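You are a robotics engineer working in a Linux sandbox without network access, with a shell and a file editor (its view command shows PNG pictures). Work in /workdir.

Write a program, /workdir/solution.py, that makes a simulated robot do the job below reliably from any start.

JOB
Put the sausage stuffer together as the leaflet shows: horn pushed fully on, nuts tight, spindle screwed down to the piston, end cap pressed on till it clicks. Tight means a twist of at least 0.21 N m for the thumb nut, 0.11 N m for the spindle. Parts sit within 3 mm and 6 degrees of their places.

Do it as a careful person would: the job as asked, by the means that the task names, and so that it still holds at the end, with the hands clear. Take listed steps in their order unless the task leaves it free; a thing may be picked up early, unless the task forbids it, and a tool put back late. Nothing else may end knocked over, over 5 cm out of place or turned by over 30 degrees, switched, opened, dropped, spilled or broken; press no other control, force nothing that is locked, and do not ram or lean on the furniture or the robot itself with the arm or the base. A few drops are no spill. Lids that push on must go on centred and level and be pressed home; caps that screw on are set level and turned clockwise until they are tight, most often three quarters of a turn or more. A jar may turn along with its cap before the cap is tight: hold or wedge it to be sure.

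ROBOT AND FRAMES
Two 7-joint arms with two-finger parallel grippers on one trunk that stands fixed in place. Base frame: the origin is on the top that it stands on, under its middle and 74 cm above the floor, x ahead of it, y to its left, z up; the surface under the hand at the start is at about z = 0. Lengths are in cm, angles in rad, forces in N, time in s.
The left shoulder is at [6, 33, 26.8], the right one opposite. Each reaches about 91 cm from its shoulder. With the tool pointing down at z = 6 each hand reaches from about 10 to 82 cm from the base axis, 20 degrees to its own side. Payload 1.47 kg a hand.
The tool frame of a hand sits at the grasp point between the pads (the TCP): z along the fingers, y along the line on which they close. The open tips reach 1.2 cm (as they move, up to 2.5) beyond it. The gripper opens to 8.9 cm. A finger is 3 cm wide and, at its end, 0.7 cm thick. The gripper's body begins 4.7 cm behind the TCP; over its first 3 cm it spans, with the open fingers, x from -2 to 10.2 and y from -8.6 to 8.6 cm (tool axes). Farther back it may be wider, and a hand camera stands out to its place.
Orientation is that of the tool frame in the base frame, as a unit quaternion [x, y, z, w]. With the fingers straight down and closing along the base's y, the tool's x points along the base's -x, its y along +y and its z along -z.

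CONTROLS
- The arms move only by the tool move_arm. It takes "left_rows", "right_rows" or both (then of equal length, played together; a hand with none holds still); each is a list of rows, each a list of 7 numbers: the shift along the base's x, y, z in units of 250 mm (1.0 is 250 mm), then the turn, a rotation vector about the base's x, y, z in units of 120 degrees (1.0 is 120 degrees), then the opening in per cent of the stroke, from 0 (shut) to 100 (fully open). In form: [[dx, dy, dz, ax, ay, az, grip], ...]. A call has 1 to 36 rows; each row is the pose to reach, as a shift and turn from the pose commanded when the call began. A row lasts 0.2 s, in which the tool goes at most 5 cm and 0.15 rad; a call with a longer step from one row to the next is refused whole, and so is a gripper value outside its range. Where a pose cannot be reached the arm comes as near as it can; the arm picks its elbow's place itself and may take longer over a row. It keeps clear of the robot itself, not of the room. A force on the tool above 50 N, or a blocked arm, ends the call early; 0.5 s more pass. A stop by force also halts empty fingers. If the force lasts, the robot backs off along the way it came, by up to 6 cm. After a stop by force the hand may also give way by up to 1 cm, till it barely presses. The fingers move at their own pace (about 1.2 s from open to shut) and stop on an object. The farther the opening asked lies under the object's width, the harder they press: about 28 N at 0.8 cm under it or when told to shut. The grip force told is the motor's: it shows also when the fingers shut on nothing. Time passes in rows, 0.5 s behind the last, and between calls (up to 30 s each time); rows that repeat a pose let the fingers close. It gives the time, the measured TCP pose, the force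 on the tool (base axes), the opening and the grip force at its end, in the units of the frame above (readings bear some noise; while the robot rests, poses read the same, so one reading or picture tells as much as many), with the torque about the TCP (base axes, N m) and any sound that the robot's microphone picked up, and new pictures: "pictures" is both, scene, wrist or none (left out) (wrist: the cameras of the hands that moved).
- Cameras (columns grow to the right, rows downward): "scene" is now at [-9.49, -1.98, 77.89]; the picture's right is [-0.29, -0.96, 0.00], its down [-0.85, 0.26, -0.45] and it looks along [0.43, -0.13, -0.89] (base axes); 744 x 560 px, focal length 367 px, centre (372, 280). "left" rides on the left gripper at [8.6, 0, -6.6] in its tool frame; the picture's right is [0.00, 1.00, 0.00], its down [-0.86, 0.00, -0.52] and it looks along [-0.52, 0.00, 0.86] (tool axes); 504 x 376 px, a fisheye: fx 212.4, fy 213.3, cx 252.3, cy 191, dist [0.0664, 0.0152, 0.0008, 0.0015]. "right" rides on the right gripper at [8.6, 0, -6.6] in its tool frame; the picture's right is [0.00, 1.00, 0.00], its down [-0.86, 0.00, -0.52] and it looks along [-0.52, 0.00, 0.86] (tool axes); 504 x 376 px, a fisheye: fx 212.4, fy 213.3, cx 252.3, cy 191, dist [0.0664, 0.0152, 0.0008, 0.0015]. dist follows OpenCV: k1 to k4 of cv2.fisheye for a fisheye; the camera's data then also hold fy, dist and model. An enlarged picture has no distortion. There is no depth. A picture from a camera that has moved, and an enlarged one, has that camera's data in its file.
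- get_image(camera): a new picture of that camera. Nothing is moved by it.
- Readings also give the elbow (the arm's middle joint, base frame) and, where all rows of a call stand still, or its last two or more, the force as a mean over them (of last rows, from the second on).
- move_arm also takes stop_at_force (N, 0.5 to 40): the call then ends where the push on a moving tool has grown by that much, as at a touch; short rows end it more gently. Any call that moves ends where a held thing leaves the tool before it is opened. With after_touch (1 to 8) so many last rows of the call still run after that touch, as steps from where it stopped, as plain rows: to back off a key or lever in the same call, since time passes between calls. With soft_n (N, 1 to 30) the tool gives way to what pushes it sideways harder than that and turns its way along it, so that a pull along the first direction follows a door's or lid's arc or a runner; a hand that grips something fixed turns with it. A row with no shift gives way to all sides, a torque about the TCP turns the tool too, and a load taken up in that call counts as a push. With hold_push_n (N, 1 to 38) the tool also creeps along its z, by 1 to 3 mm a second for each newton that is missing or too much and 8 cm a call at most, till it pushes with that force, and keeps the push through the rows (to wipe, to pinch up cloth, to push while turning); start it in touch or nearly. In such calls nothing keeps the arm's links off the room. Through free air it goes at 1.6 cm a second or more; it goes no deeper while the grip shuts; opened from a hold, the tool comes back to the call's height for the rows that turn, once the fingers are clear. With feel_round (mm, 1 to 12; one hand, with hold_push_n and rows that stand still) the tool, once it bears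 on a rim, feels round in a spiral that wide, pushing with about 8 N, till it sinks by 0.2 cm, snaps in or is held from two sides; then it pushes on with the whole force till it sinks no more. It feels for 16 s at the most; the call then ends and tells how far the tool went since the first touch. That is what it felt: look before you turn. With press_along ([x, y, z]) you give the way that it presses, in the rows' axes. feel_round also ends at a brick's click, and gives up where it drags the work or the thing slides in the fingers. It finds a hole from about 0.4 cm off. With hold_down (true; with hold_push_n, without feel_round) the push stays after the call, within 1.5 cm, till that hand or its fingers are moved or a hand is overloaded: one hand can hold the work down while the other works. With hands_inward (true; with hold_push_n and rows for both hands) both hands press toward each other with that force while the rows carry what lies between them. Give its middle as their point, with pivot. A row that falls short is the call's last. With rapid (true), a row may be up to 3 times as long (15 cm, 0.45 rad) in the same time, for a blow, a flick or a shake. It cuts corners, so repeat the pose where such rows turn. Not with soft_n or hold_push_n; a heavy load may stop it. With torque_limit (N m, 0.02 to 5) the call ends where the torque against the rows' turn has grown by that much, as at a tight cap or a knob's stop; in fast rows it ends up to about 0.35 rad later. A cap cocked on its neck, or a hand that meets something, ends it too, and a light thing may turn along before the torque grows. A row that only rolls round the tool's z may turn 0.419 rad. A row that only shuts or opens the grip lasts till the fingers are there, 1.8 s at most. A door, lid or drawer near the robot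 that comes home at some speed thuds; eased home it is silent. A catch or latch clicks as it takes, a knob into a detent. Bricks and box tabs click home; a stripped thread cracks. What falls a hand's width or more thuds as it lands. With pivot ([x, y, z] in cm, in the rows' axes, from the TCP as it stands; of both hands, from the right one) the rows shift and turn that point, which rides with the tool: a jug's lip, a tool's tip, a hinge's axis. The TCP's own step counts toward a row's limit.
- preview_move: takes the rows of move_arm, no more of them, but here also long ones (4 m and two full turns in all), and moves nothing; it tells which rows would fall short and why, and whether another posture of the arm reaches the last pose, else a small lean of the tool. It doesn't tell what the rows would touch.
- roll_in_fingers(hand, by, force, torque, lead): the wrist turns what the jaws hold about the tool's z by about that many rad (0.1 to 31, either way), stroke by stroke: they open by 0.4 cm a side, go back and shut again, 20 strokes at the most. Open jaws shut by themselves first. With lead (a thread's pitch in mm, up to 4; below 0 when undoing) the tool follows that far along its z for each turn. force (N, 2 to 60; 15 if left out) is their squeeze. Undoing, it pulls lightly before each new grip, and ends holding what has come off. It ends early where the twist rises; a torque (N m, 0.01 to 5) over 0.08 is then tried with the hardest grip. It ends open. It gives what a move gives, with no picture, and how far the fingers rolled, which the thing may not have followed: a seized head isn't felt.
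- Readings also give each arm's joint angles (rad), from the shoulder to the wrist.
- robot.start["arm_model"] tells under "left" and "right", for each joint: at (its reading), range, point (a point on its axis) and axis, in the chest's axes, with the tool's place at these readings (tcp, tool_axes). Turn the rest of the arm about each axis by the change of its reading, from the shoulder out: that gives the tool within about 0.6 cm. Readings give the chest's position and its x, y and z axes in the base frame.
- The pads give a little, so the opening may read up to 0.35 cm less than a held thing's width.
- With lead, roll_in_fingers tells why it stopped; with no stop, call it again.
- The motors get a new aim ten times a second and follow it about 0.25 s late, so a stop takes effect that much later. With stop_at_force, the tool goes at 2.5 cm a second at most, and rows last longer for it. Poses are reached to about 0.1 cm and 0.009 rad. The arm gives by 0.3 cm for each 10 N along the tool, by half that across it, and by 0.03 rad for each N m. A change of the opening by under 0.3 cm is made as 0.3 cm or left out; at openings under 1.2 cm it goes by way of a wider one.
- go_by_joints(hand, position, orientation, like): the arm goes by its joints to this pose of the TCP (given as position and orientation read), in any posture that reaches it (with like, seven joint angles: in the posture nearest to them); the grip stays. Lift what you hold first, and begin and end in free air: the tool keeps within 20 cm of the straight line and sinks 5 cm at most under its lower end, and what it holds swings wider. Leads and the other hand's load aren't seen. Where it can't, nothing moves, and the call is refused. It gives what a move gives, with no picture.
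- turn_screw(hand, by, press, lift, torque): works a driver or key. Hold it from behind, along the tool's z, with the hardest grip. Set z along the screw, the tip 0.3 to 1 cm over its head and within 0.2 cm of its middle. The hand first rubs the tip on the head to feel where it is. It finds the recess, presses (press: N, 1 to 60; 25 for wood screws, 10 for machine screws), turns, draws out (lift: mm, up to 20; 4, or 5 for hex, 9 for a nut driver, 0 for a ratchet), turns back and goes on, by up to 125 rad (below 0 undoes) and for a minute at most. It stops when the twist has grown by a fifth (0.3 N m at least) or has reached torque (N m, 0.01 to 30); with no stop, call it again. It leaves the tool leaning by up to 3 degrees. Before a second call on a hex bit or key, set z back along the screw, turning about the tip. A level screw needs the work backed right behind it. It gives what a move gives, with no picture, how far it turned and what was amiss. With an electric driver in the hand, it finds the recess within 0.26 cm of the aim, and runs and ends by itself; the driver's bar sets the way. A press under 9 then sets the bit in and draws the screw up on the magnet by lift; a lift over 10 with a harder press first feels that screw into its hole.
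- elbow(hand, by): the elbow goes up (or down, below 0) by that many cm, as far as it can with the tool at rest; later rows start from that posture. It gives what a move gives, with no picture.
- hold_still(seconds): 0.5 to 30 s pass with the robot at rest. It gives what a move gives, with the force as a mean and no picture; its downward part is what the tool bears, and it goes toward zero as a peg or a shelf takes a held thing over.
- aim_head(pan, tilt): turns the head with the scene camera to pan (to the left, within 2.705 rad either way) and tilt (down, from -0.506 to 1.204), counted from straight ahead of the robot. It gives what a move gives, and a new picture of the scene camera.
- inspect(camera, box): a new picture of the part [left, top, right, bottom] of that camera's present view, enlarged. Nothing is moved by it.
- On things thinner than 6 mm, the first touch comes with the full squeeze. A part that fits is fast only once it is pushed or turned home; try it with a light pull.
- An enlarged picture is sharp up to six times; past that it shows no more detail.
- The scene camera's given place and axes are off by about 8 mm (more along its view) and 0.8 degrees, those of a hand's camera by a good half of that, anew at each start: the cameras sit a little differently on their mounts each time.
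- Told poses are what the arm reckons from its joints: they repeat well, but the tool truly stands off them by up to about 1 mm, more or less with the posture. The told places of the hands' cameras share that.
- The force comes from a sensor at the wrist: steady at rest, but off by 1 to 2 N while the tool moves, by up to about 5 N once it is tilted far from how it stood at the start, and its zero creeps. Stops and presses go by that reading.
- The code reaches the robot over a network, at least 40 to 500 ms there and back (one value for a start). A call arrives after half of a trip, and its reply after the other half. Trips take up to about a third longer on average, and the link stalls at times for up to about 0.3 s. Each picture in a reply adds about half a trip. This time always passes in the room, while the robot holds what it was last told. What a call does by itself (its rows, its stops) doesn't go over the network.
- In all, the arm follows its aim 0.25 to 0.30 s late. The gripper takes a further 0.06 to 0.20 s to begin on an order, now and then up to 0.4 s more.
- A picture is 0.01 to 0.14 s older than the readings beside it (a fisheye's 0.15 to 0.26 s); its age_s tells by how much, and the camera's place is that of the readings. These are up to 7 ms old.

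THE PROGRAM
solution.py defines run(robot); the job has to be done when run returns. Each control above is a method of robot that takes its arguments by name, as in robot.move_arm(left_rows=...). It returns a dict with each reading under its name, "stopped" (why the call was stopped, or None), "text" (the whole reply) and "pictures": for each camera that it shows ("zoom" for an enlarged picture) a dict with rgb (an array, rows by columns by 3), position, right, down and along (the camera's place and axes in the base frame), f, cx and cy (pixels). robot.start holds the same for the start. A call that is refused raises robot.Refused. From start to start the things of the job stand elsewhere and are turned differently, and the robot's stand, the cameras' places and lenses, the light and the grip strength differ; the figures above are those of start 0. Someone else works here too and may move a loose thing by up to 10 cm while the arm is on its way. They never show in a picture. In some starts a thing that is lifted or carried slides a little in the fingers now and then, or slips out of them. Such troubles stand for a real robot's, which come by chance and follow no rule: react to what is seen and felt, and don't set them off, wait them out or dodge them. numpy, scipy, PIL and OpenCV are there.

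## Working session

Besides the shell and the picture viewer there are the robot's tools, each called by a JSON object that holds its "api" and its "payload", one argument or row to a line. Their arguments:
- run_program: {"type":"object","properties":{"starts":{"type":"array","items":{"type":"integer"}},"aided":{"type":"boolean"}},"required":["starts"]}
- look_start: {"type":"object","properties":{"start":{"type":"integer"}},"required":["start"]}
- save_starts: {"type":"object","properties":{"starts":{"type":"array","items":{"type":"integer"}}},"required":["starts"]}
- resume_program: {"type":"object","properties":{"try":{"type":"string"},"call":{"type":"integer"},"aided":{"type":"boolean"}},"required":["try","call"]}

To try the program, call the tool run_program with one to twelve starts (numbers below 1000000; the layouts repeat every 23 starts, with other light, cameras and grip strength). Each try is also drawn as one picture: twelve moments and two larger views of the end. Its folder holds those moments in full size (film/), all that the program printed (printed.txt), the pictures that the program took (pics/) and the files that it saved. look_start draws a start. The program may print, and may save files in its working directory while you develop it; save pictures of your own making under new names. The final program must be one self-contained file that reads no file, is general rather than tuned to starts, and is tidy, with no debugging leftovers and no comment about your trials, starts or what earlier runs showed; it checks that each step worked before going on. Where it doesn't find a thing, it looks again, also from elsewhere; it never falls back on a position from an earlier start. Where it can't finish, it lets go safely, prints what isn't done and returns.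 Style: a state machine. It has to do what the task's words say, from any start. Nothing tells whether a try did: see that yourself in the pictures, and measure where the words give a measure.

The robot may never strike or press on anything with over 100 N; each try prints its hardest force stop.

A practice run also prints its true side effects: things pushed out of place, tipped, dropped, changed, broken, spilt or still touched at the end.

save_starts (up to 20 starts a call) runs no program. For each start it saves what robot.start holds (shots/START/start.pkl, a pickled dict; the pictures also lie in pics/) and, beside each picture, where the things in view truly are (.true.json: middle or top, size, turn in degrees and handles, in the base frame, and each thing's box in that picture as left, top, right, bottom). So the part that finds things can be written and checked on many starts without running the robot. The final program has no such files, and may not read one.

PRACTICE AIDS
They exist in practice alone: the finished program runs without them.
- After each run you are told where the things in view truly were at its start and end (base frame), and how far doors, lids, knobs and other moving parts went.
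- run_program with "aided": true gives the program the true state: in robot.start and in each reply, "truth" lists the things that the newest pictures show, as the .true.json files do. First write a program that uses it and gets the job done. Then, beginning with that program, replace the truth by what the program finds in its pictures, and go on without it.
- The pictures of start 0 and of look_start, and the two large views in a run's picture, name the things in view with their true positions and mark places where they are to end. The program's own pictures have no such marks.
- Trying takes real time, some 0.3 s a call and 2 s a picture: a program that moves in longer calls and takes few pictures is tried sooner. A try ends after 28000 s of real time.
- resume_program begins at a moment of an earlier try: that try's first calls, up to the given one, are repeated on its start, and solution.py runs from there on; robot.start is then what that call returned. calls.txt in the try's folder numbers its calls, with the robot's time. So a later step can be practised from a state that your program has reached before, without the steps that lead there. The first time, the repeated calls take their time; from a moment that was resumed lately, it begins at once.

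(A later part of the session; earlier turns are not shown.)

```bash
cd /workdir; sed -n 1,290p src/g_job.py
```

```text
# ----------------------------------------------------------------------- job

SEEN = 0.4          # least share of an outline that a picture has to bear out
SEATED = 0.2
TRIES = 6


class Job:
    """The state machine. Each state is a method that returns the next state, or raises Trouble."""

    def __init__(self, robot):
        self.cell = Cell(robot)
        self.scene = Scene(self.cell)
        self.todo = list(STEPS)
        self.calibrated = []
        self.arm = None
        self.grasp = None       # the tool's pose in the part's frame
        self.direct = False     # whether that grasp can put the part on
        self.held = None        # the part's pose in the tool frame while the hand has it
        self.seat = None        # where the part is to end
        self.engaged = False    # whether the part is on its partner
        self.bracing = False    # whether the other hand is on the barrel
        self.failed = []        # hands and postures in which taking the part went wrong
        self.troubles = self.relays = 0

    def run(self, state=None):
        state = state or self.survey
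        while state:
            try:
                state = state()
            except Trouble as trouble:
                print(f"{self.step.name if self.todo else 'the end'}: {trouble}")
                self.troubles += 1
                state = self.recover if self.troubles < TRIES else self.give_up

    @property
    def step(self):
        return self.todo[0]

    @property
    def back(self):
        return self.seat.R @ self.step.back

    def obstacles(self, *skip):
        return self.scene.solids(*skip) + self.cell.counter

    # ---- looking with a hand's camera

    def screens(self, *skip):
        return self.scene.solids(*skip) + self.arm.screens() + (self.arm.other.screens() if self.bracing else [])

    def see(self, shape, poses, skip, spread, radius, axes=LEVEL):
        """Looks for a shape near these poses; gives where it is and how well the picture bears that out."""
        screens, eye = self.screens(*skip), self.arm.camera.p
        points = poses[0] @ shape.outline(poses[0].inverse() @ eye)[0]
        points = points[~hidden(points, eye, screens + placed(poses[0], shape.solids))]
        if len(points) < 6:
            return poses[0], 0.0
        margins = np.r_[0.5 * np.eye(3), (radius + 0.3) * axes]
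        picture = self.arm.look((points[:, None] + np.r_[margins, -margins]).reshape(-1, 3))
        return max((fit(shape, search(picture, shape, [pose], radius, screens, axes)[0], [picture], spread, screens)
                    for pose in poses), key=lambda result: result[1])

    def see_lying(self, radius):
        """Measures where the part lies; it is lost if it doesn't show within `radius` of where it was."""
        step = self.step
        pose = self.scene.poses[step.name]
        turns = radius * vec(0, -0.03, 0.03, -0.06, 0.06, -0.09, 0.09) if len(step.alike) < 6 else (0,)
        found, support = self.see(step.shape, [Pose(pose.p, turn(yaw * UP) @ pose.R) for yaw in turns], [step.name],
                                  (0.5, 0.5, 0, 0, 0, 0.1 * (len(turns) > 1)), radius)
        if support < SEEN + 0.1:
            self.scene.forget(step.name)
            raise Trouble("it isn't where it was")
        self.scene.move(step.name, found)

    def see_load(self):
        """Finds how the part sits in the fingers; it may have slid or swung there."""
        arm, step = self.arm, self.step
        self.check_grip()
        pads = Pose((0, 0, finger_reach(step.width) - 0.4))
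        shape = Group([(step.shape, pads.inverse() @ self.held)])
        found, support = self.see(shape, [arm.tool @ pads], [step.name], (0.2, 0.1, 0.02, step.wobble, 0.03, 0.03),
                                  0.15, arm.tool.R.T[2:])
        if support < SEEN + 0.2:
            poses = [arm.tool @ pads @ Pose(R=turn(vec(roll, swing, 0)))
                     for swing in (0, -0.1, 0.1, -0.2, 0.2, -0.3, 0.3) for roll in {0, *np.round((-step.wobble, step.wobble), 1)}]
            slid = self.see(shape, poses, [step.name], (0.3, 0.1, 0.3, step.wobble, 0.1, 0.03), 1.5, arm.tool.R.T[::2])
            if slid[1] > support + 0.15:
                found, support = slid
        if support < SEEN:
            raise Trouble("it doesn't show in the fingers")
        self.hold(arm.tool.inverse() @ found @ pads.inverse() @ self.held)

    def partners(self):
        """The partners' edges round the place where the part goes on, and that place."""
        step = self.step
        mouth = self.seat.shifted(step.entry * self.back)
        radius = 14 if step.standoff > 10 else np.abs(step.shape.bounds()).max(0)[:2].min() + 6
        return Group([(SHAPES[name], mouth.inverse() @ self.scene.poses[name]) for name in step.partners], radius), mouth

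    def see_seat(self, radius=0.5):
        """Measures the partners anew; tells whether they show."""
        shape, mouth = self.partners()
        found, support = self.see(shape, [mouth], self.step.partners, (0.3, 0.3, 0.02, 0, 0, 0.02), radius)
        if support >= SEEN:
            change = found @ mouth.inverse()
            self.seat = change @ self.seat
            for name in self.step.partners:
                self.scene.poses[name] = change @ self.scene.poses[name]
        return support >= SEEN

    def see_on_seat(self, short, radius):
        """How far short of its seat the part shows, looked for within `radius` of `short`; None if it doesn't show."""
        step = self.step
        spread = np.r_[np.maximum(0.5 * np.abs(step.back), 0.05 + step.play), 0, step.hangs.tilt / 3, step.play / 5]
        poses = [self.seat.shifted(short * self.back) @ Pose.flat(0, 0, 0, yaw) @ step.hangs
                 for yaw in {0, step.play / 7, -step.play / 7}]
        found, support = self.see(step.shape, poses, [step.name], spread, radius, UP[None] if step.back[2] else LEVEL)
        if support < SEEN:
            return None
        self.scene.poses[step.name] = found
        return (found.p - (self.seat @ step.hangs).p) @ self.back

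    def viewpoint(self):
        """The tool's pose near the seat in which the held part hides the least of its partners."""
        step, (shape, mouth) = self.step, self.partners()

        def shown(tool):
            eye = (tool @ self.arm.eye).nudged(self.arm.mount).p
            screens = (self.scene.solids(step.name) + placed(tool, gripper_screens(step.width))
                       + placed(tool @ self.held, step.shape.solids))
            return np.sum(~hidden(mouth @ shape.outline(mouth.inverse() @ eye)[0], eye, screens))

        return max((self.aim(short, step.aside) for short in np.linspace(step.standoff, step.entry + 1, 6)), key=shown)

    # ---- the hand and its load

    def hold(self, held):
        step = self.step
        self.held = held
        low, high = step.shape.bounds()[[0, -1]]
        lattice = np.array(list(product(*np.linspace(low, high, 3).T)))
        self.arm.load = np.c_[held @ lattice, np.full(len(lattice), 0.3)]
        self.scene.poses[step.name] = self.arm.tool @ held

    def holds(self):
        return abs(self.arm.opening - self.step.width) < 0.45 and self.arm.squeeze > 5

    def check_grip(self):
        if not self.holds():
            raise Trouble(f"the fingers don't hold it (they are {self.arm.opening:.1f} cm apart)")

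    def let_go(self):
        self.held, self.arm.load = None, np.zeros((0, 4))
        self.arm.set_grip(self.step.width + self.step.slack)

    def unbrace(self):
        if self.bracing:
            helper = self.arm.other
            helper.move(helper.tool.shifted(1.5 * UP))
            helper.move(helper.tool @ Pose((0, 0, -7)), rest=1)
            self.bracing = False

    def aim(self, short, aside=0.0):
        """The tool's pose that has the held part this far short of its seat."""
        return self.seat.shifted(short * self.back) @ Pose((0, aside, 0)) @ self.held.inverse()

    def short(self):
        return ((self.arm.tool @ self.held).p - self.seat.p) @ self.back

    # ---- planning

    def rate_taking(self, arm, grasps):
        tools = [self.scene.poses[self.step.name] @ grasp for grasp in grasps]
        cost, postures = arm.rate([[tool.shifted(CRUISE * UP), tool.shifted(1.2 * UP)] for tool in tools],
                                  self.step.gape, self.obstacles(self.step.name))
        cost[[lowest(tool, gripper_balls(self.step.gape)) < 0.05 for tool in tools]] = np.inf
        return cost + [0.7 * abs((grasp @ (3 * UP))[0]) * bool(self.step.spare) for grasp in grasps], postures

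    def rate_putting(self, arm, grasps):
        """For each grasp the cost of the best way round to put the part on, its postures and that seat."""
        step = self.step
        seats = [self.scene.poses[step.partners[0]] @ Pose(step.seat) @ alike for alike in step.alike]
        back = seats[0].R @ step.back
        lift = max(CRUISE - seats[0].p[2] - step.standoff * back[2] - step.shape.bounds()[0, 2], 0)
        stages = (step.aside, step.standoff * back + lift * UP), (step.aside, step.standoff * back), (0, 1.2 * UP)
        cost, postures = arm.rate([[(seat @ Pose((0, aside, 0)) @ grasp).shifted(shift) for aside, shift in stages]
                                   for grasp in grasps for seat in seats],
                                  step.width + step.slack, self.obstacles(step.name), spin=step.pitch > 0)
        best = cost.reshape(len(grasps), -1).argmin(1)
        rows = np.arange(len(grasps)) * len(seats) + best
        return cost[rows], postures[rows], [seats[i] for i in best]

    def rate_bracing(self, arm, postures):
        """The other hand's cheapest way to hold the barrel while `arm` is in these postures."""
        step = self.step
        tools = [self.scene.poses["barrel"] @ brace for brace in BRACES]
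        cost, holds = arm.other.rate([[tool @ Pose((0, 0, -back)) for back in (8, 4, 0)] for tool in tools],
                                     0, self.obstacles("barrel", step.name),
                                     beside=arm.swept(postures, step.width + step.slack))
        return cost.min(), holds[cost.argmin()], tools[cost.argmin()]

    def choose(self, direct):
        """The cheapest way to take the part: its cost, hand, grasp and postures; `direct`: it also puts the part on."""
        grasps, options = self.step.grasps(direct), []
        for arm in self.cell.arms.values():
            cost, postures = self.rate_taking(arm, grasps)
            usable = np.flatnonzero(np.isfinite(cost))
            cost, postures = cost[usable], postures[usable]
            if direct and len(usable):
                more, then, _ = self.rate_putting(arm, [grasps[i] for i in usable])
                cost, postures = cost + more, np.concatenate([postures, then], 1)
            for name, posture in self.failed:
                cost += (name == arm.name) * (1 + 4 * (np.abs(postures[:, 0] - posture).max(1) < 0.4))
            options += [(c, arm, grasps[i], q) for c, i, q in zip(cost, usable, postures)]
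        best = np.inf, None, None, None
        for cost, arm, grasp, postures in sorted(options, key=lambda option: option[0]):
            if direct and self.step.braced and cost < best[0]:
                cost += max(self.rate_bracing(arm, postures[2:])[0] - 2, 0)
            if cost < best[0]:
                best = cost, arm, grasp, postures
        return best

    def travel(self, postures, *skip):
        """Parks the other arm clear of these postures and goes to the first of them."""
        self.arm.other.park(self.obstacles(*skip), postures)
        self.arm.go(postures[0], self.obstacles(*skip))

    # ---- states

    def survey(self):
        self.scene.find(self.held and self.step.name)
        return self.calibrate if len(self.calibrated) < 2 else self.carry if self.held else self.approach

    def calibrate(self):
        """Finds how a hand's camera sits on its mount, from four views of the base with only the wrist rolled."""
        arm = self.arm = next(arm for arm in self.cell.arms.values() if arm.name not in self.calibrated)
        base = self.scene.poses["base"]
        spots = [base @ vec(x, y, 22) for x, y in ((0, 4.5), (0, 0), (4, 4.5), (-4, 4.5), (0, 9), (0, -5))]
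        tools = [tool_down(spot, yaw) for spot in spots for yaw in (0, PI)]
        cost, postures = arm.rate([[tool] for tool in tools], STROKE, self.obstacles(), spin=True)
        if not np.isfinite(cost.min()):
            raise Trouble(f"the {arm.name} hand can't get over the base")
        postures = np.repeat(postures[np.argmin(cost + 0.3 * np.arange(len(cost)))], 4, 0)
        postures[:, 6] = np.linspace(2.3, -2.3, 4) * (1 if arm.q[6] > 0 else -1)
        self.travel(postures)
        pictures = []
        for posture in postures:
            arm.follow([arm.q, posture])
            self.cell.rest()
            if not pictures:
                base, support = self.see(BASE, [base @ Pose.flat(0, 0, 0, yaw) for yaw in (0, -0.04, 0.04, -0.08, 0.08)],
                                         ["base"], (1, 1, 0.5, 0.01, 0.01, 0.05), 3.0)
                if support < SEEN:
                    self.scene.forget("base")
                    raise Trouble("the base isn't where it was")
                base = Pose.flat(*base.p[:2], 0, base.yaw)
            pictures.append(arm.look(base @ BASE.outline(50 * UP)[0]))

        def unpack(x):
            return base.nudged(x[:6]), [picture.told.nudged(x[6:]) for picture in pictures]

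        x, support = adjust(BASE, pictures, unpack, (1, 1, 0, 0.003, 0.003, 0.05, 0.5, 0.5, 0.7, 0.007, 0.007, 0.007),
                            (30, 20, 14, 8, 5, 3, 2.5, 2.5), self.scene.solids("base"))
        if support < SEEN + 0.15:
            raise Trouble(f"the {arm.name} camera's views of the base don't agree")
        arm.mount = x[6:]
        base = unpack(x)[0]
        self.scene.anchor(Pose.flat(*base.p[:2], 0, base.yaw))
        self.calibrated.append(arm.name)
        return self.calibrate if len(self.calibrated) < 2 else self.approach

    def approach(self):
        """Chooses hand and grasp, goes over the part and measures where it lies."""
        step = self.step
        if self.scene.missing():
            return self.survey
        choice = direct = self.choose(direct=True)
        if step.lies and direct[0] > (np.finfo(float).max if self.relays else 12):
            other = self.choose(direct=False)
            choice = other if other[0] + 9 < direct[0] else direct
        if not np.isfinite(choice[0]):
            raise Trouble("neither hand can take it")
        self.direct = choice is direct
        _, self.arm, self.grasp, postures = choice
        self.failed.append((self.arm.name, postures[0]))
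        self.arm.set_grip(step.gape)
        self.travel(postures)
```

```bash
cd /workdir; sed -n 290,560p src/g_job.py
```

```text
        self.travel(postures)
        self.cell.rest()
        self.see_lying(1.6)
        if not np.isfinite(self.rate_taking(self.arm, [self.grasp])[0][0]):
            raise Trouble("it lies too badly for this grasp")
        return self.take

    def take(self):
        arm, step = self.arm, self.step
        arm.move(self.scene.poses[step.name] @ self.grasp @ Pose((0, 0, -3.5)), rest=2, stop_at_force=8)
        self.see_lying(0.5)
        self.grip_at(self.scene.poses[step.name] @ self.grasp)
        self.failed.pop()
        self.scene.lift(step.name)
        arm.move(arm.tool.shifted(CRUISE * UP), 2.0)
        self.check_grip()
        return self.carry if self.direct else self.set_down

    def grip_at(self, tool):
        arm, step = self.arm, self.step
        reply = arm.move(tool, 1.0, rest=1, stop_at_force=8)
        if np.linalg.norm(arm.tool.p - tool.p) > 0.3:
            raise Trouble(f"the hand doesn't get down to it: {reply['stopped']}")
        arm.set_grip(step.shut)
        self.check_grip()
        held = arm.tool.inverse() @ self.scene.poses[step.name]
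        self.hold(held.shifted(-(held @ self.grasp.p) * vec(0, 1, 0)))

    def set_down(self):
        """Lays the part on a free spot, from where it can be taken in a better way."""
        self.relays += 1
        if self.relays > 3:
            raise Trouble("no grasp brings it to its seat")
        self.lay_down()
        return self.approach

    def lay_down(self):
        arm, step = self.arm, self.step
        goals = [Pose(spot) @ spin @ (step.lies or Pose()) for spot in self.scene.free_spots(step.name) for spin in spins(8)]
        alike = min(step.alike, key=lambda alike: PI - (alike @ self.held.inverse()).tilt)
        cost, postures = arm.rate([[(goal @ alike @ self.held.inverse()).shifted(up * UP) for up in (CRUISE, 1.2)]
                                   for goal in goals], step.width + step.slack, self.obstacles(step.name))
        if not np.isfinite(cost.min()):
            raise Trouble("there is no free spot for it")
        goal = goals[cost.argmin()]
        self.travel(postures[cost.argmin()], step.name)
        self.cell.rest()
        self.see_load()
        tool = goal @ alike @ self.held.inverse()
        arm.move(tool.shifted(1.5 * UP))
        arm.move(tool.shifted(-0.5 * UP), 0.2, stop_at_force=3)
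        self.let_go()
        self.scene.poses[step.name] = goal
        arm.rise()

    def carry(self):
        arm, step = self.arm, self.step
        cost, postures, seats = self.rate_putting(arm, [self.held.inverse()])
        if not np.isfinite(cost[0] + (self.rate_bracing(arm, postures[0])[0] if step.braced else 0)):
            if step.lies:
                return self.set_down
            raise Trouble("the hand can't bring it to its seat")
        self.seat = seats[0]
        self.travel(postures[0], step.name)
        return self.brace if step.braced else self.align

    def brace(self):
        """The other hand holds the barrel down: its closed fingers push from the rim toward the middle of the foot."""
        helper = self.arm.other
        _, postures, tool = self.rate_bracing(self.arm, self.rate_putting(self.arm, [self.held.inverse()])[1][0])
        helper.set_grip(0)
        helper.go(postures[0], self.obstacles(self.step.name))
        self.bracing = True
        helper.move(tool.shifted(0.6 * UP), 1.0, rest=1, stop_at_force=8)
        to_foot = unit(self.scene.poses["barrel"].p - tool @ vec(0, 0, finger_reach(0)))
        if helper.drive(to_foot, 22, 1.6, stay=True) < 22:
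            raise Trouble("the other hand doesn't bear on the barrel's rim")
        return self.align

    def align(self):
        """Looks at the part and at its seat from close by, and brings the part just short of its partner."""
        arm, step = self.arm, self.step
        arm.move(self.aim(step.standoff, step.aside), 2.0)
        arm.move(self.viewpoint(), 2.0, rest=2)
        self.see_load()
        if not self.see_seat():
            self.scene.forget("base")
            raise Trouble(f"the {step.partners[0]} isn't where it was")
        arm.settle_at(self.aim(step.entry + 0.4))
        self.check_grip()
        return self.insert

    def insert(self):
        """Slides or pushes the part on, to its seat or to the start of its thread."""
        arm, step = self.arm, self.step
        self.engaged, self.cell.heard = True, ""
        if not step.braced:
            depth = self.short() - step.travel + 0.3 + 0.03 * step.push
            arm.move(arm.tool.shifted(-depth * self.back), 0.25, rest=1, stop_at_force=step.push, soft_n=1.5)
            self.check_grip()
        if self.short() > step.travel + SEATED / 2:
            arm.drive(-self.back, step.push, self.short() - step.travel + 0.8)
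        if self.short() > step.entry - 0.3 and not step.braced:
            arm.move(arm.tool, rest=5, hold_push_n=8, press_along=(-self.back).tolist(), feel_round=3)
        self.cell.rest()
        self.see_load()
        if self.short() > step.travel + SEATED + step.play * (not step.braced):
            raise Trouble(f"it sticks {self.short() - step.travel:.1f} cm short")
        return self.screw if step.pitch else self.click if step.click else self.release

    def screw(self):
        arm, step = self.arm, self.step
        axis = arm.tool @ (self.held @ vec(0, 0, step.tip) * vec(1, 0, 1)) if self.held else self.seat.p
        short = (self.scene.poses[step.name].p - self.seat.p) @ self.back
        self.let_go()
        for _ in range(6):
            height = self.seat.p[2] + short + step.tip + finger_reach(step.width)
            arm.settle_at(tool_down((*axis[:2], height), tool_yaw(arm.tool)))
            before = arm.tool.p[2]
            reply = self.cell.call("roll_in_fingers", hand=arm.name, lead=10 * step.pitch, torque=step.torque,
                                   by=min(31.0, 2 * PI * (max(short, 0) + 0.15) / step.pitch))
            arm.grip = arm.opening
            self.cell.rest()
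            short = self.see_on_seat(short + arm.tool.p[2] - before, 1.0)
            if short is None:
                raise Trouble("it doesn't show on its thread")
            if "torque" in (reply["stopped"] or ""):
                if short < SEATED:
                    return self.release
                self.cell.call("roll_in_fingers", hand=arm.name, lead=-10 * step.pitch, by=-PI)
                arm.grip = arm.opening
                raise Trouble(f"it binds on its thread, {short:.1f} cm short")
        raise Trouble(f"it doesn't come tight, {short:.1f} cm short")

    def click(self):
        """Presses the cap home with the closed fingers; it would slide between them."""
        arm, step = self.arm, self.step
        top = self.scene.poses[step.name].p[2] + CAP_TOP
        over = tool_down((*self.seat.p[:2], top + 0.3 + finger_reach(0)), tool_yaw(arm.tool))
        self.let_go()
        arm.move(over.shifted(UP))
        arm.set_grip(0)
        arm.settle_at(over)
        arm.drive(-UP, step.click, 1.0)
        arm.move(over.shifted(UP))
        if "snap" not in self.cell.heard and "click" not in self.cell.heard:
            raise Trouble("it doesn't click")
        return self.release

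    def release(self):
        """Lets go, draws back and checks that the part sits where it should."""
        step = self.step
        self.let_go()
        self.arm.rise()
        short = self.see_on_seat(0.0, 1.2)
        if short is None or short > SEATED + step.play:
            raise Trouble("it doesn't sit on its seat")
        self.unbrace()
        self.scene.mount(step.name, self.seat @ step.hangs)
        if step.name == "spindle":
            self.turn_spindle_frame()
        self.todo.pop(0)
        self.troubles, self.relays, self.engaged, self.failed, self.seat = 0, 0, False, [], None
        return self.approach if self.todo else self.finish

    def turn_spindle_frame(self):
        """Lays the spindle's x through the corner of its hexagon that points most nearly along the base's x."""
        place, yaw = self.scene.poses["spindle"].p, self.scene.poses["base"].yaw
        poses = [Pose.flat(*place, yaw + k * PI / 30) for k in (0, -1, 1, -2, 2, -3, 3, -4, 4, 5)]
        found, support = self.see(HEX, poses, ["spindle"], (0.05, 0.05, 0, 0, 0, 0.1), 0.12)
        self.scene.poses["spindle"] = Pose.flat(*place, found.yaw if support > SEEN else yaw)

    def recover(self):
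        """Draws back from whatever went wrong, and goes on from where the part now is."""
        if self.arm is None:
            return self.survey
        if self.held and self.holds():
            self.withdraw()
            return self.survey if self.scene.missing() else self.carry
        if self.held and not self.engaged:
            self.scene.forget(self.step.name)
        self.let_go()
        self.arm.rise()
        if self.engaged:
            return self.regrip
        self.unbrace()
        return self.survey if len(self.calibrated) < 2 else self.approach

    def withdraw(self):
        """Takes the held part off its partner, the way it went on, and up."""
        arm, step = self.arm, self.step
        if self.engaged and step.braced:
            arm.drive(self.back, step.push, step.entry + 0.5 - self.short())
            self.cell.rest()
            self.see_load()
            if self.short() < step.entry:
                self.let_go()
                raise Trouble("it doesn't come off again")
        elif self.engaged:
            arm.move(arm.tool.shifted((step.entry + 0.5 - self.short()) * self.back), 0.25, soft_n=1.5)
        self.engaged = False
        self.unbrace()
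        arm.rise()

    def regrip(self):
        """Takes hold again of a part that was let go on its partner but isn't home."""
        arm, step = self.arm, self.step
        short = self.see_on_seat(step.entry / 2, step.entry / 2 + 0.5)
        if short is None:
            self.engaged = False
            self.scene.forget(step.name)
            raise Trouble(f"it isn't on the {step.partners[0]}")
        if step.pitch and short < step.travel + SEATED:
            return self.screw
        tool = min((self.seat.shifted(short * self.back) @ alike @ self.grasp for alike in step.alike),
                   key=lambda tool: np.linalg.norm(turn_of(tool.R @ arm.tool.R.T)))
        self.seat = (tool @ self.grasp.inverse()).shifted(-short * self.back)
        self.scene.poses[step.name] = tool @ self.grasp.inverse()
        arm.move(tool.shifted(3 * UP))
        self.grip_at(tool)
        return self.insert

    def give_up(self):
        """Lays down what the hand holds, or leaves it on its partner, and draws the hands back."""
        for action in (self.unload, self.let_go, self.arm.rise, self.unbrace) if self.arm else ():
            try:
                action()
            except Trouble as trouble:
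                print(trouble)
        return self.finish

    def unload(self):
        if self.held and self.holds() and not self.engaged:
            try:
                self.withdraw()
                self.lay_down()
            except Trouble:
                self.arm.move(self.arm.tool.shifted(-lowest(self.arm.tool, self.arm.in_tool()) * UP), 1.0, stop_at_force=3)

    def finish(self):
        try:
            if self.arm:
                self.arm.park(self.obstacles())
        except Trouble as trouble:
            print(trouble)
        print("Not done: " + ", ".join(step.name for step in self.todo) if self.todo else "The stuffer is put together.")
        return None


def run(robot):
    Job(robot).run()
```

```bash
cd /workdir; cat dev/build.py dev/wrap.py dev/truth.py dev/ed.py dev/ld.py dev/mockall.sh; wc -l dev/mock.py dev/devlib.py
```

```text
"""python dev/build.py final | dev [aid] [resume=022_start4:123] [stop=cap:align] [x=dev/x1.py]"""
import sys,glob,ast,re
src=''.join(open(f).read() for f in sorted(glob.glob('/workdir/src/*.py')))
a=sys.argv[1:]; o=dict(x.split('=') for x in a if '=' in x)
if a[0]!='final':
    states=re.findall(r'    def (\w+)\(self\)',src.split('# ---- states')[1]); states=[s for s in states if re.search(rf'self\.{s}\b(?!\()',src)]
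    r=o.get('resume','').split(':')
    src+=open('/workdir/dev/devlib.py').read()+f"\nAIDED={'aid' in a}; RESUME={(r[0],int(r[1])) if r[0] else None}; STOP={tuple(o['stop'].split(':')) if 'stop' in o else None}; STATES={states}\n"+open('/workdir/dev/wrap.py').read()
    if 'x' in o: src+=open('/workdir/'+o['x']).read()
ast.parse(src); open('/workdir/solution.py','w').write(src); print(len(src.split('\n')),'lines')


# ---- dev wrapper: logging, checkpoints, aided search
class Counted:
    def __init__(s,robot,start,n): s.r=robot; s.start=start; s.n=n; s.Refused=robot.Refused; s.t=0; s.truth={}; s.last=None
    def __getattr__(s,name):
        def f(**k):
            s.n+=1; r=getattr(s.r,name)(**k); s.t=r.get('time',s.t); s.last=r
            if 'truth' in r: s.seen=r['truth']
            if name in('move_arm','roll_in_fingers','go_by_joints'):
                h=k.get('hand') or ('left' if 'left_rows' in k else 'right')
                snd=[l for l in r['text'].split('\n') if l.startswith('heard')]
                if r['stopped'] or snd or len(k)>1 and name!='go_by_joints' or sys._getframe(3).f_code.co_name=='drive':
                    log(f"   #{s.n} {name} {h}",' '.join(f'{a}={np.round(np.array(b,float),2)}' for a,b in k.items() if 'rows' not in a and a!='hand'),'->',(r['stopped'] or '').split(';')[0].replace('stopped in','').replace('the force on the tool changed by as much as was asked','force'),np.round(r[h+'_position'],2),'F',r[h+'_ft_force'],'M',r[h+'_moment'],'open',r[h+'_opening'],r[h+'_grip_force'],*snd)
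            return r
        return f
LOG=open('log.txt','w')
def log(*a): print(*a,file=LOG,flush=True)
def enc(v):
    if isinstance(v,Pose): return ('@Pose',v.p,v.R)
    if isinstance(v,Arm): return ('@Arm',v.name)
    if isinstance(v,Step): return ('@Step',v.name)
    if isinstance(v,dict): return {k:enc(x) for k,x in v.items()}
    if isinstance(v,list): return [enc(x) for x in v]
    return v
def dec(v,cell):
    if isinstance(v,tuple) and v and isinstance(v[0],str):
        if v[0]=='@Pose': return Pose(v[1],v[2])
        if v[0]=='@Arm': return cell.arms[v[1]]
        if v[0]=='@Step': return next(s for s in STEPS if s.name==v[1])
    if isinstance(v,dict): return {k:dec(x,cell) for k,x in v.items()}
    if isinstance(v,list): return [dec(x,cell) for x in v]
    return v
def fields(o,*skip): return enc({k:v for k,v in o.__dict__.items() if k not in skip and not callable(v)})
def picdata(p): return dict(rgb=p.rgb.astype(np.uint8),told=(p.told.p,p.told.R),camera=(p.camera.p,p.camera.R),f=p.f,centre=p.centre)
_look=Arm.look
def look(s,p): LAST['pic']=_look(s,p); return LAST['pic']
Arm.look=look; LAST={}
def keep(j,shape,Q,skip,who):
    p=LAST.pop('pic',None); n=j.cell.robot.n; name=j.step.name if j.todo else 'end'
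    if p is None: return
    im=p.rgb[:,:,::-1].astype(np.uint8).copy()
    for u in p.project(Q@visible_outline(p,shape,Q,j.screens(*skip))[0]): cv2.circle(im,tuple(int(v) for v in np.round(u*16)),16,(0,255,0),-1,cv2.LINE_AA,4)
    cv2.imwrite(f"v{n:04d}_{name.replace(' ','')}_{who}.jpg",im,[1,92])
    pickle.dump(dict(picdata(p),step=name,who=who,pose=(Q.p,Q.R),tool=(j.arm.tool.p,j.arm.tool.R),opening=j.arm.opening,poses=enc(j.scene.poses)),open(f'p{n:04d}.pkl','wb'))
class AidScene(Scene):
    def find(s,skip):
        s.clear_view(); pic=s.overview(); r=s.cell.robot; T=truth_poses(r.r.aim_head(pan=0.,tilt=1.2)['truth']); r.n+=1
        pickle.dump(dict(picdata(pic),truth=enc(T),q={h:a.q for h,a in s.cell.arms.items()},table=enc(s.cell.table)),open(f'm{r.n:04d}.pkl','wb'))
        if not s.poses:
            sys.path.insert(0,'/workdir/dev'); from truth import layout
            L=[truth_poses(layout(n)) for n in range(23)]; s.poses=dict(min(L,key=lambda P:np.linalg.norm(P['base'].p-T['base'].p)+np.linalg.norm(P['leaflet'].p-T.get('leaflet',P['leaflet']).p)))
            off=vec(.6,-.5,0); s.poses={k:P.shifted(off) for k,P in s.poses.items()}
        else:
            for k in s.lost:
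                if k in T and k!=skip:
                    c=[T[j] for j in T if j[-3:]==k[-3:] and T[j].p[2]<3]
                    if k in s.rides_on.values(): s.move(k,T[k])
                    elif c: s.poses[k]=min(c,key=lambda P:np.linalg.norm(P.p-s.poses[k].p))
        s.lost=set()
class DevJob(Job):
    def see(s,shape,poses,*a,**k):
        Q,sup=super().see(shape,poses,*a,**k); d=poses[0].inverse()@Q; keep(s,shape,Q,a[0],sys._getframe(1).f_code.co_name)
        log(f"   #{s.cell.robot.n} {sys._getframe(1).f_code.co_name} sup {sup:.2f} d",d.p.round(2),np.degrees(turn_of(d.R)).round(1),'at',Q.p.round(2),round(np.degrees(Q.yaw),1)); return Q,sup
    def checkpoint(s,name):
        r=s.cell.robot; log(f"#{r.n} t={r.t:.0f} real={time.time()-T0:.0f} {s.step.name if s.todo else ''} {name} {s.arm.name if s.arm else ''}")
        pickle.dump(dict(state=name,job=fields(s,'cell','scene'),scene=fields(s.scene,'cell'),table=enc(s.cell.table),head=s.cell.head,calls=s.cell.calls,
            arms={h:fields(a,'cell','chain','lens') for h,a in s.cell.arms.items()}),open(f'ck{r.n:04d}.pkl','wb'))
def traced(name):
    def f(s):
        s.checkpoint(name)
        if STOP and (s.step.name if s.todo else '',name)==STOP: return None
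        try: return getattr(Job,name)(s)
        except Trouble as e: log('   TROUBLE',e); raise
    f.__name__=name; setattr(DevJob,name,f)
for _n in STATES: traced(_n)
def run(robot):
    global JOB,T0
    T0=time.time(); state=None
    if RESUME:
        d,n=RESUME; d=glob.glob(f'/workdir/runs/{d}*')[0]; start=pickle.load(open(d+'/start.pkl','rb')); ck=pickle.load(open(f'{d}/ck{n:04d}.pkl','rb'))
    else: start,n=dict(robot.start),0
    pickle.dump(start,open('start.pkl','wb'))
    j=JOB=DevJob(Counted(robot,start,n))
    if AIDED: j.scene=AidScene(j.cell)
    if RESUME:
        c=j.cell; j.__dict__.update(dec(ck['job'],c)); j.scene.__dict__.update(dec(ck['scene'],c)); c.head,c.calls=ck['head'],ck['calls']
        if ck['table']: c.set_table(dec(ck['table'],c))
        for h,a in c.arms.items(): a.__dict__.update(dec(ck['arms'][h],c))
        state=getattr(j,ck['state'])
    if 'experiment' in globals(): return experiment(j)
    try: j.run(state)
    except Exception as e:
        import traceback; log(traceback.format_exc()); print('CRASH',repr(e)[:100])
    print('calls',j.cell.robot.n,'t',j.cell.robot.t,'real',round(time.time()-T0))
import json,numpy as np
def layout(s):
    T={}
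    for c in ['scene','right','left']:
        for t in json.load(open(f'/workdir/shots/{s%23}/pics/000_{c}.true.json'))['things']:
            T[(t['name'],tuple(t['centre']))]=t
    return list(T.values())
def sub(f,a,b):
    f='/workdir/'+f; s=open(f).read(); assert s.count(a)==1,(f,a,s.count(a)); open(f,'w').write(s.replace(a,b,1))
def between(f,a,b,new):
    f='/workdir/'+f; s=open(f).read(); i=s.index(a); j=s.index(b,i) if b else len(s); open(f,'w').write(s[:i]+new+s[j:])
A,B,C,D,E,F,G=['src/'+x for x in 'a_geometry.py b_pictures.py c_parts.py d_kinematics.py e_arm.py f_scene.py g_job.py'.split()]
import pickle,sys,time,glob
for f in sorted(glob.glob('/workdir/src/*.py'))+['/workdir/dev/devlib.py']: exec(compile(open(f).read(),f,'exec'))
def dec(v):
    if isinstance(v,tuple) and v and isinstance(v[0],str) and v[0]=='@Pose': return Pose(v[1],v[2])
    if isinstance(v,dict): return {k:dec(x) for k,x in v.items()}
    if isinstance(v,list): return [dec(x) for x in v]
    return v
def load(f):
    s=dec(pickle.load(open(f,'rb'))); R=s['camera'][1]
    s['pic']=Picture(dict(rgb=s['rgb'],position=s['camera'][0],right=R[:,0],down=R[:,1],along=R[:,2],f=s['f'],cx=s['centre'][0]+.5,cy=s['centre'][1]+.5))
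    for k in('pose','tool'):
        if k in s: s[k]=Pose(*s[k])
    return s
def dots(p,sh,pose,scr=(),sc=1,col=(0,255,0),im=None):
    if im is None: im=cv2.resize(p.rgb[:,:,::-1].astype(np.uint8),None,fx=sc,fy=sc,interpolation=cv2.INTER_CUBIC).copy()
    for u in p.project(pose@visible_outline(p,sh,pose,scr)[0]): cv2.circle(im,tuple(int(v) for v in np.round(((u+.5)*sc-.5)*16)),14,col,-1,cv2.LINE_AA,4)
    return im
def sheet(ims,cols,name='s'):
    H=max(i.shape[0] for i in ims); W=max(i.shape[1] for i in ims); O=np.zeros((-(-len(ims)//cols)*H,cols*W,3),np.uint8)
    for k,i in enumerate(ims): O[k//cols*H:k//cols*H+i.shape[0],k%cols*W:k%cols*W+i.shape[1]]=i
    cv2.imwrite(f'/workdir/pics/{name}.png',O)
#!/bin/bash
# usage: mockall.sh from to
export OMP_NUM_THREADS=1; cd /workdir
timeout 3000 python dev/mock.py $(seq $1 2 $2) > /tmp/m1.txt 2>&1 &
timeout 3000 python dev/mock.py $(seq $(($1+1)) 2 $2) > /tmp/m2.txt 2>&1; wait
cat /tmp/m1.txt /tmp/m2.txt | grep -v "is put together" | sed 's/first :/n1:/; s/second:/n2:/' | cut -c1-200
  69 dev/mock.py
  16 dev/devlib.py
  85 total
```

```bash
cd /workdir; cat dev/devlib.py dev/mock.py; grep -n "crank" runs/033_start122/log.txt | head -3; sed -n '/crank approach/,$p' runs/033_start122/log.txt | cut -c1-220 | head -60
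```

```text
# ---- development only
import pickle,time,sys,glob,os
np.set_printoptions(suppress=True,linewidth=170,precision=3)
NM={'stuffer base':'base','stuffer barrel':'barrel','parts rest':'rest','drip dish':'dish','end cap':'cap','spacer ring':'ring','stuffing horn':'horn','thumb nut':'first nut'}
def truth_pose(t):
    P=Pose.flat(*t['centre'][:2],t['foot_top_z'][0],np.radians(t['yaw']))
    return P@Pose({'stuffer barrel':(0,1.7,0),'crank':(-3.1,0,0),'stuffing horn':(0,0,1.27)}.get(t['name'],(0,0,0)))
def truth_poses(truth):
    P={}
    for t in truth:
        k=NM.get(t['name'],t['name'])
        if k=='first nut' and k in P: k='second nut'
        if k in SHAPES and k not in P: P[k]=truth_pose(t)
    return P
"""Kinematic mock: checks planning on all layouts.  python dev/mock.py [starts]"""
import sys
for f in ('src/a_geometry','src/b_pictures','src/c_parts','src/d_kinematics','src/e_arm','src/f_scene','src/g_job','dev/devlib'): exec(compile(open(f'/workdir/{f}.py').read(),f,'exec'))
sys.path.insert(0,'/workdir/dev'); from truth import layout
class Mock:
    class Refused(Exception): pass
    def __init__(s,n):
        s.start=pickle.load(open(f'/workdir/shots/{n%23}/start.pkl','rb')); s.r=dict(s.start); s.legs=0; s.t=0
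        s.ch={h:Chain(s.start['arm_model'][h],np.array(s.start['chest position']),1 if h=='right' else -1) for h in HANDS}
        s.width=None
        for h in HANDS: s.setq(h,np.array(s.r[f'{h}_joint angles']))
    def setq(s,h,q):
        P=s.ch[h].pose(q); s.r[f'{h}_joint angles']=q; s.r[f'{h}_position']=P.p; s.r[f'{h}_orientation']=Rotation.from_matrix(P.R).as_quat()
    def out(s,**k): return {**s.r,'stopped':None,'text':'',**k}
    def go_by_joints(s,hand,position,like,orientation): s.setq(hand,np.array(like)); s.legs+=1; return s.out()
    def hold_still(s,seconds): return s.out()
    def aim_head(s,**k): return s.out()
    def roll_in_fingers(s,hand,**k): return s.out(stopped='torque')
    def move_arm(s,left_rows=None,right_rows=None,**o):
        h='left' if left_rows else 'right'; rows=np.array(left_rows or right_rows); ch=s.ch[h]; q=s.r[f'{h}_joint angles'].copy(); P=ch.pose(q)
        d=np.diff(np.r_[np.zeros((1,7)),rows],axis=0); assert len(rows)<=36 and np.linalg.norm(d[:,:3],axis=1).max()<=.2001 and np.linalg.norm(d[:,3:6],axis=1).max()<=.15/2.094
        for r in rows:
            p=P.p+25*r[:3]; R=turn(r[3:6]*2*PI/3)@P.R
            for _ in range(6):
                pts,ax,at,has=[a[0] for a in ch.forward(q[None])]
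                q+=np.linalg.pinv(np.c_[np.cross(ax,at-pts),ax].T)@np.r_[p-at,turn_of(R@has.T)]
            if ch.slack(q)<0: print('   LIMIT',h,q.round(2))
        s.setq(h,q); g=rows[-1,6]/100*STROKE; s.r[f'{h}_opening']=max(g,s.width()) if g<s.width() else g; s.r[f'{h}_grip_force']=28*(g<s.width())
        return s.out()
class MScene(Scene):
    def find(s,skip):
        if s.cell.table is None: s.cell.set_table(find_table(Picture(s.cell.robot.start['pictures']['scene'])))
        s.clear_view(); s.poses=dict(s.truth); s.lost=set()
class MJob(Job):
    def see(s,shape,poses,*a,**k): return poses[0],1.
    def see_on_seat(s,*a): return 0.
    def calibrate(s):
        global adjust
        adjust=lambda *a:(np.zeros(12),1.); Arm.look=lambda s,p:Picture(s.lens)
        return super().calibrate()
    def brace(s):
        try: return super().brace()
        except Trouble as e:
            if 'bear' in str(e): return s.align
            raise
    def insert(s):
        s.arm.move(s.aim(s.step.travel)); s.engaged=True; return s.screw if s.step.pitch else s.release
    def take(s):
        c=s.rate_taking(s.arm,[s.grasp])[0][0]; t=s.scene.poses[s.step.name]@s.grasp; lean=PI-t.tilt
        s.log.append(f"{s.step.name[:6]}:{s.arm.name[0]}"+(f"/{lean:.2f}" if lean>.05 else '')+(f"(c{c-6*lean:.0f})" if c-6*lean>3 else ''))
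        if len(s.log)>24: print('LOOP',' '.join(s.log)); return None
        return super().take()
    def carry(s):
        c=s.rate_putting(s.arm,[s.held.inverse()])[0][0]
        if c>4: s.log.append(f'[put c{c:.0f}]')
        return super().carry()
if __name__=='__main__':
  for a in sys.argv[1:] or range(23):
    n=int(a); t0=time.time(); r=Mock(n); j=MJob(r); j.scene=MScene(j.cell); j.log=[]; r.width=lambda:j.step.width
    j.scene.truth=truth_poses(layout(n))
    if n>=23:
        rng=np.random.default_rng(n)
        for k in rng.permutation([k for k in SHAPES if k not in('base','leaflet','horn','spindle')])[:4]:
            for _ in range(50):
                P=j.scene.truth[k].shifted(heading(rng.uniform(0,7))*rng.uniform(4,10)); j.scene.poses=j.scene.truth; pts=P@SHAPES[k].outline(50*UP)[0]
                T=find_table(Picture(r.start['pictures']['scene'])) if not hasattr(r,'T') else r.T; r.T=T
                if Solids(j.scene.solids(k,*(('horn','spindle') if k=='rest' else ()))+MAST+[drum(6.3,0,30,6,33),drum(6.3,0,30,6,-33)]).distance(pts).min()>2 and (np.abs(T.inverse()@pts)[:,:2]<vec(*TABLE_HALF)-4).all() and pts[:,0].min()>3: j.scene.move(k,P); break
        j.scene.poses={}
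    print("==",n); j.run(); print("  ",n,' '.join(j.log),'legs',r.legs,'cpu',round(time.time()-t0),flush=True)
254:#422 t=1009 real=1491 crank approach right
256:#431 t=1020 real=1500 crank take left
260:#436 t=1032 real=1512 crank carry left
#422 t=1009 real=1491 crank approach right
   #431 see_lying sup 0.84 d [-0.06  0.04  0.  ] [0.  0.  0.4] at [33.84 44.01  0.  ] 26.4
#431 t=1020 real=1500 crank take left
   #432 move_arm left stop_at_force=8.0 ->  [33.83 43.98  6.2 ] F [-0.2, -0.5, 0.4] M [0.11, -0.04, -0.01] open 3.71 0.0
   #433 see_lying sup 0.80 d [ 0.02 -0.02  0.  ] [ 0.  0. -0.] at [33.87 44.    0.  ] 26.4
   #434 move_arm left stop_at_force=8.0 ->  [33.85 44.    2.64] F [-0.4, -0.5, 0.4] M [0.09, -0.06, 0.0] open 3.71 0.0
#436 t=1032 real=1512 crank carry left
#438 t=1035 real=1516 crank align left
   #441 see_load sup 0.79 d [0.04 0.05 0.04] [-0.  -0.1 -0.4] at [33.94 12.74 25.27] -74.5
   #442 see_seat sup 0.46 d [-0.51  0.02 -0.  ] [0. 0. 0.] at [33.89 13.27 23.8 ] -81.6
#444 t=1040 real=1522 crank insert left
   #445 move_arm left stop_at_force=10.0 soft_n=1.5 ->  row 6 (left hand): force [34.01 13.29 26.37] F [-0.6, -0.2, 0.9] M [0.14, -0.02, -0.01] open 2.3 27.6
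   #446 move_arm left  ->  [34.02 13.29 26.37] F [-0.3, -0.2, 3.0] M [0.11, 0.01, -0.01] open 2.3 27.6
   #447 move_arm left  ->  [34.02 13.28 26.37] F [-0.9, 0.2, 4.8] M [0.13, 0.06, -0.02] open 2.3 27.6
   #448 move_arm left  ->  [34.03 13.28 26.37] F [-1.9, 1.1, 6.8] M [0.1, 0.04, -0.03] open 2.3 27.9
   #449 move_arm left  ->  [34.04 13.27 26.37] F [-2.5, 1.5, 8.5] M [0.13, 0.1, -0.03] open 2.3 28.1
   #450 move_arm left  ->  [34.04 13.28 26.37] F [-1.1, -0.2, 10.9] M [0.09, 0.07, -0.01] open 2.3 27.9
   #451 move_arm left  ->  [34.04 13.28 26.37] F [-1.8, 0.4, 12.7] M [0.05, 0.05, -0.02] open 2.3 27.8
   #452 move_arm left  ->  [34.05 13.27 26.37] F [0.2, -0.6, 0.7] M [0.1, 0.01, 0.0] open 2.3 27.8
   #453 move_arm left hold_push_n=8.0 press_along=[-0. -0. -1.] feel_round=3.0 ->  row 6 (left hand): it sank and bears again, or is held from two sides [33.99 12.82 24.33] F [-0.6, -0.6, 1.1] M [0.11, -0.08, 0.0] open 2
   #455 see_load sup 0.72 d [-0.01 -0.02 -0.02] [ 0.  -0.5  0. ] at [34.02 12.81 22.26] -141.7
#455 t=1057 real=1569 crank release left
   #458 see_on_seat sup 0.31 d [ 0.15 -0.03 -0.9 ] [-0.  -0.6 -0. ] at [33.87 13.25 21.07] -81.6
   TROUBLE it doesn't sit on its seat
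#458 t=1060 real=1573 crank recover left
#460 t=1062 real=1574 crank regrip left
   #461 see_on_seat sup 0.35 d [ 0.24 -0.02 -2.09] [-0.   0.2  0. ] at [33.86 13.34 20.88] -81.6
   TROUBLE it isn't on the spindle
#461 t=1062 real=1575 crank recover left
#463 t=1064 real=1576 crank approach left
#463 t=1064 real=1576 crank survey left
#473 t=1068 real=1584 crank approach left
   #478 see_lying sup 0.51 d [ 0.04 -0.04  0.  ] [-0.  -0.  -1.3] at [33.96 12.71 21.68] -82.9
#478 t=1074 real=1588 crank take left
   #479 move_arm left stop_at_force=8.0 ->  [33.91 12.69 27.89] F [-0.1, -0.2, 0.5] M [0.05, 0.0, 0.0] open 3.68 0.0
   #480 see_lying sup 0.42 d [ 0.01 -0.    0.  ] [-0.  -0.  -0.2] at [33.96 12.71 21.68] -83.1
   TROUBLE it isn't where it was
#480 t=1080 real=1593 crank recover left
#482 t=1083 real=1594 crank approach left
#482 t=1083 real=1594 crank survey left
#492 t=1087 real=1602 crank approach left
   #496 see_lying sup 0.54 d [-0.24 -0.04 -0.  ] [ 0.   0.  -0.8] at [33.9  12.94 21.68] -83.7
#496 t=1093 real=1606 crank take right
   #497 move_arm right stop_at_force=8.0 ->  [33.93 12.85 27.88] F [0.0, -0.6, 0.1] M [0.07, -0.01, 0.0] open 3.71 0.0
   #498 see_lying sup 0.45 d [-0.2   0.04 -0.  ] [-0.   0.  -0.1] at [33.91 13.15 21.68] -83.8
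   TROUBLE it isn't where it was
#498 t=1098 real=1611 crank recover right
#500 t=1101 real=1613 crank approach right
#500 t=1101 real=1613 crank survey right
#510 t=1106 real=1622 crank approach right
   #515 see_lying sup 0.53 d [ 0.25 -0.    0.  ] [-0.   0.   0.4] at [33.92 12.69 21.68] -83.3
#515 t=1116 real=1629 crank take right
   #516 move_arm right stop_at_force=8.0 ->  [33.89 12.65 27.86] F [0.1, -0.3, -0.3] M [0.03, 0.01, 0.0] open 3.71 0.0
   #517 see_lying sup 0.43 d [ 0.01 -0.01  0.  ] [-0.   0.   0.2] at [33.91 12.68 21.68] -83.1
   TROUBLE it isn't where it was
#517 t=1121 real=1633 crank recover right
#519 t=1124 real=1635 crank approach right
#519 t=1124 real=1635 crank survey right
#529 t=1128 real=1643 crank approach right
   #534 see_lying sup 0.51 d [-0.28  0.06 -0.  ] [ 0.  -0.  -0.1] at [33.95 12.98 21.68] -83.4
```

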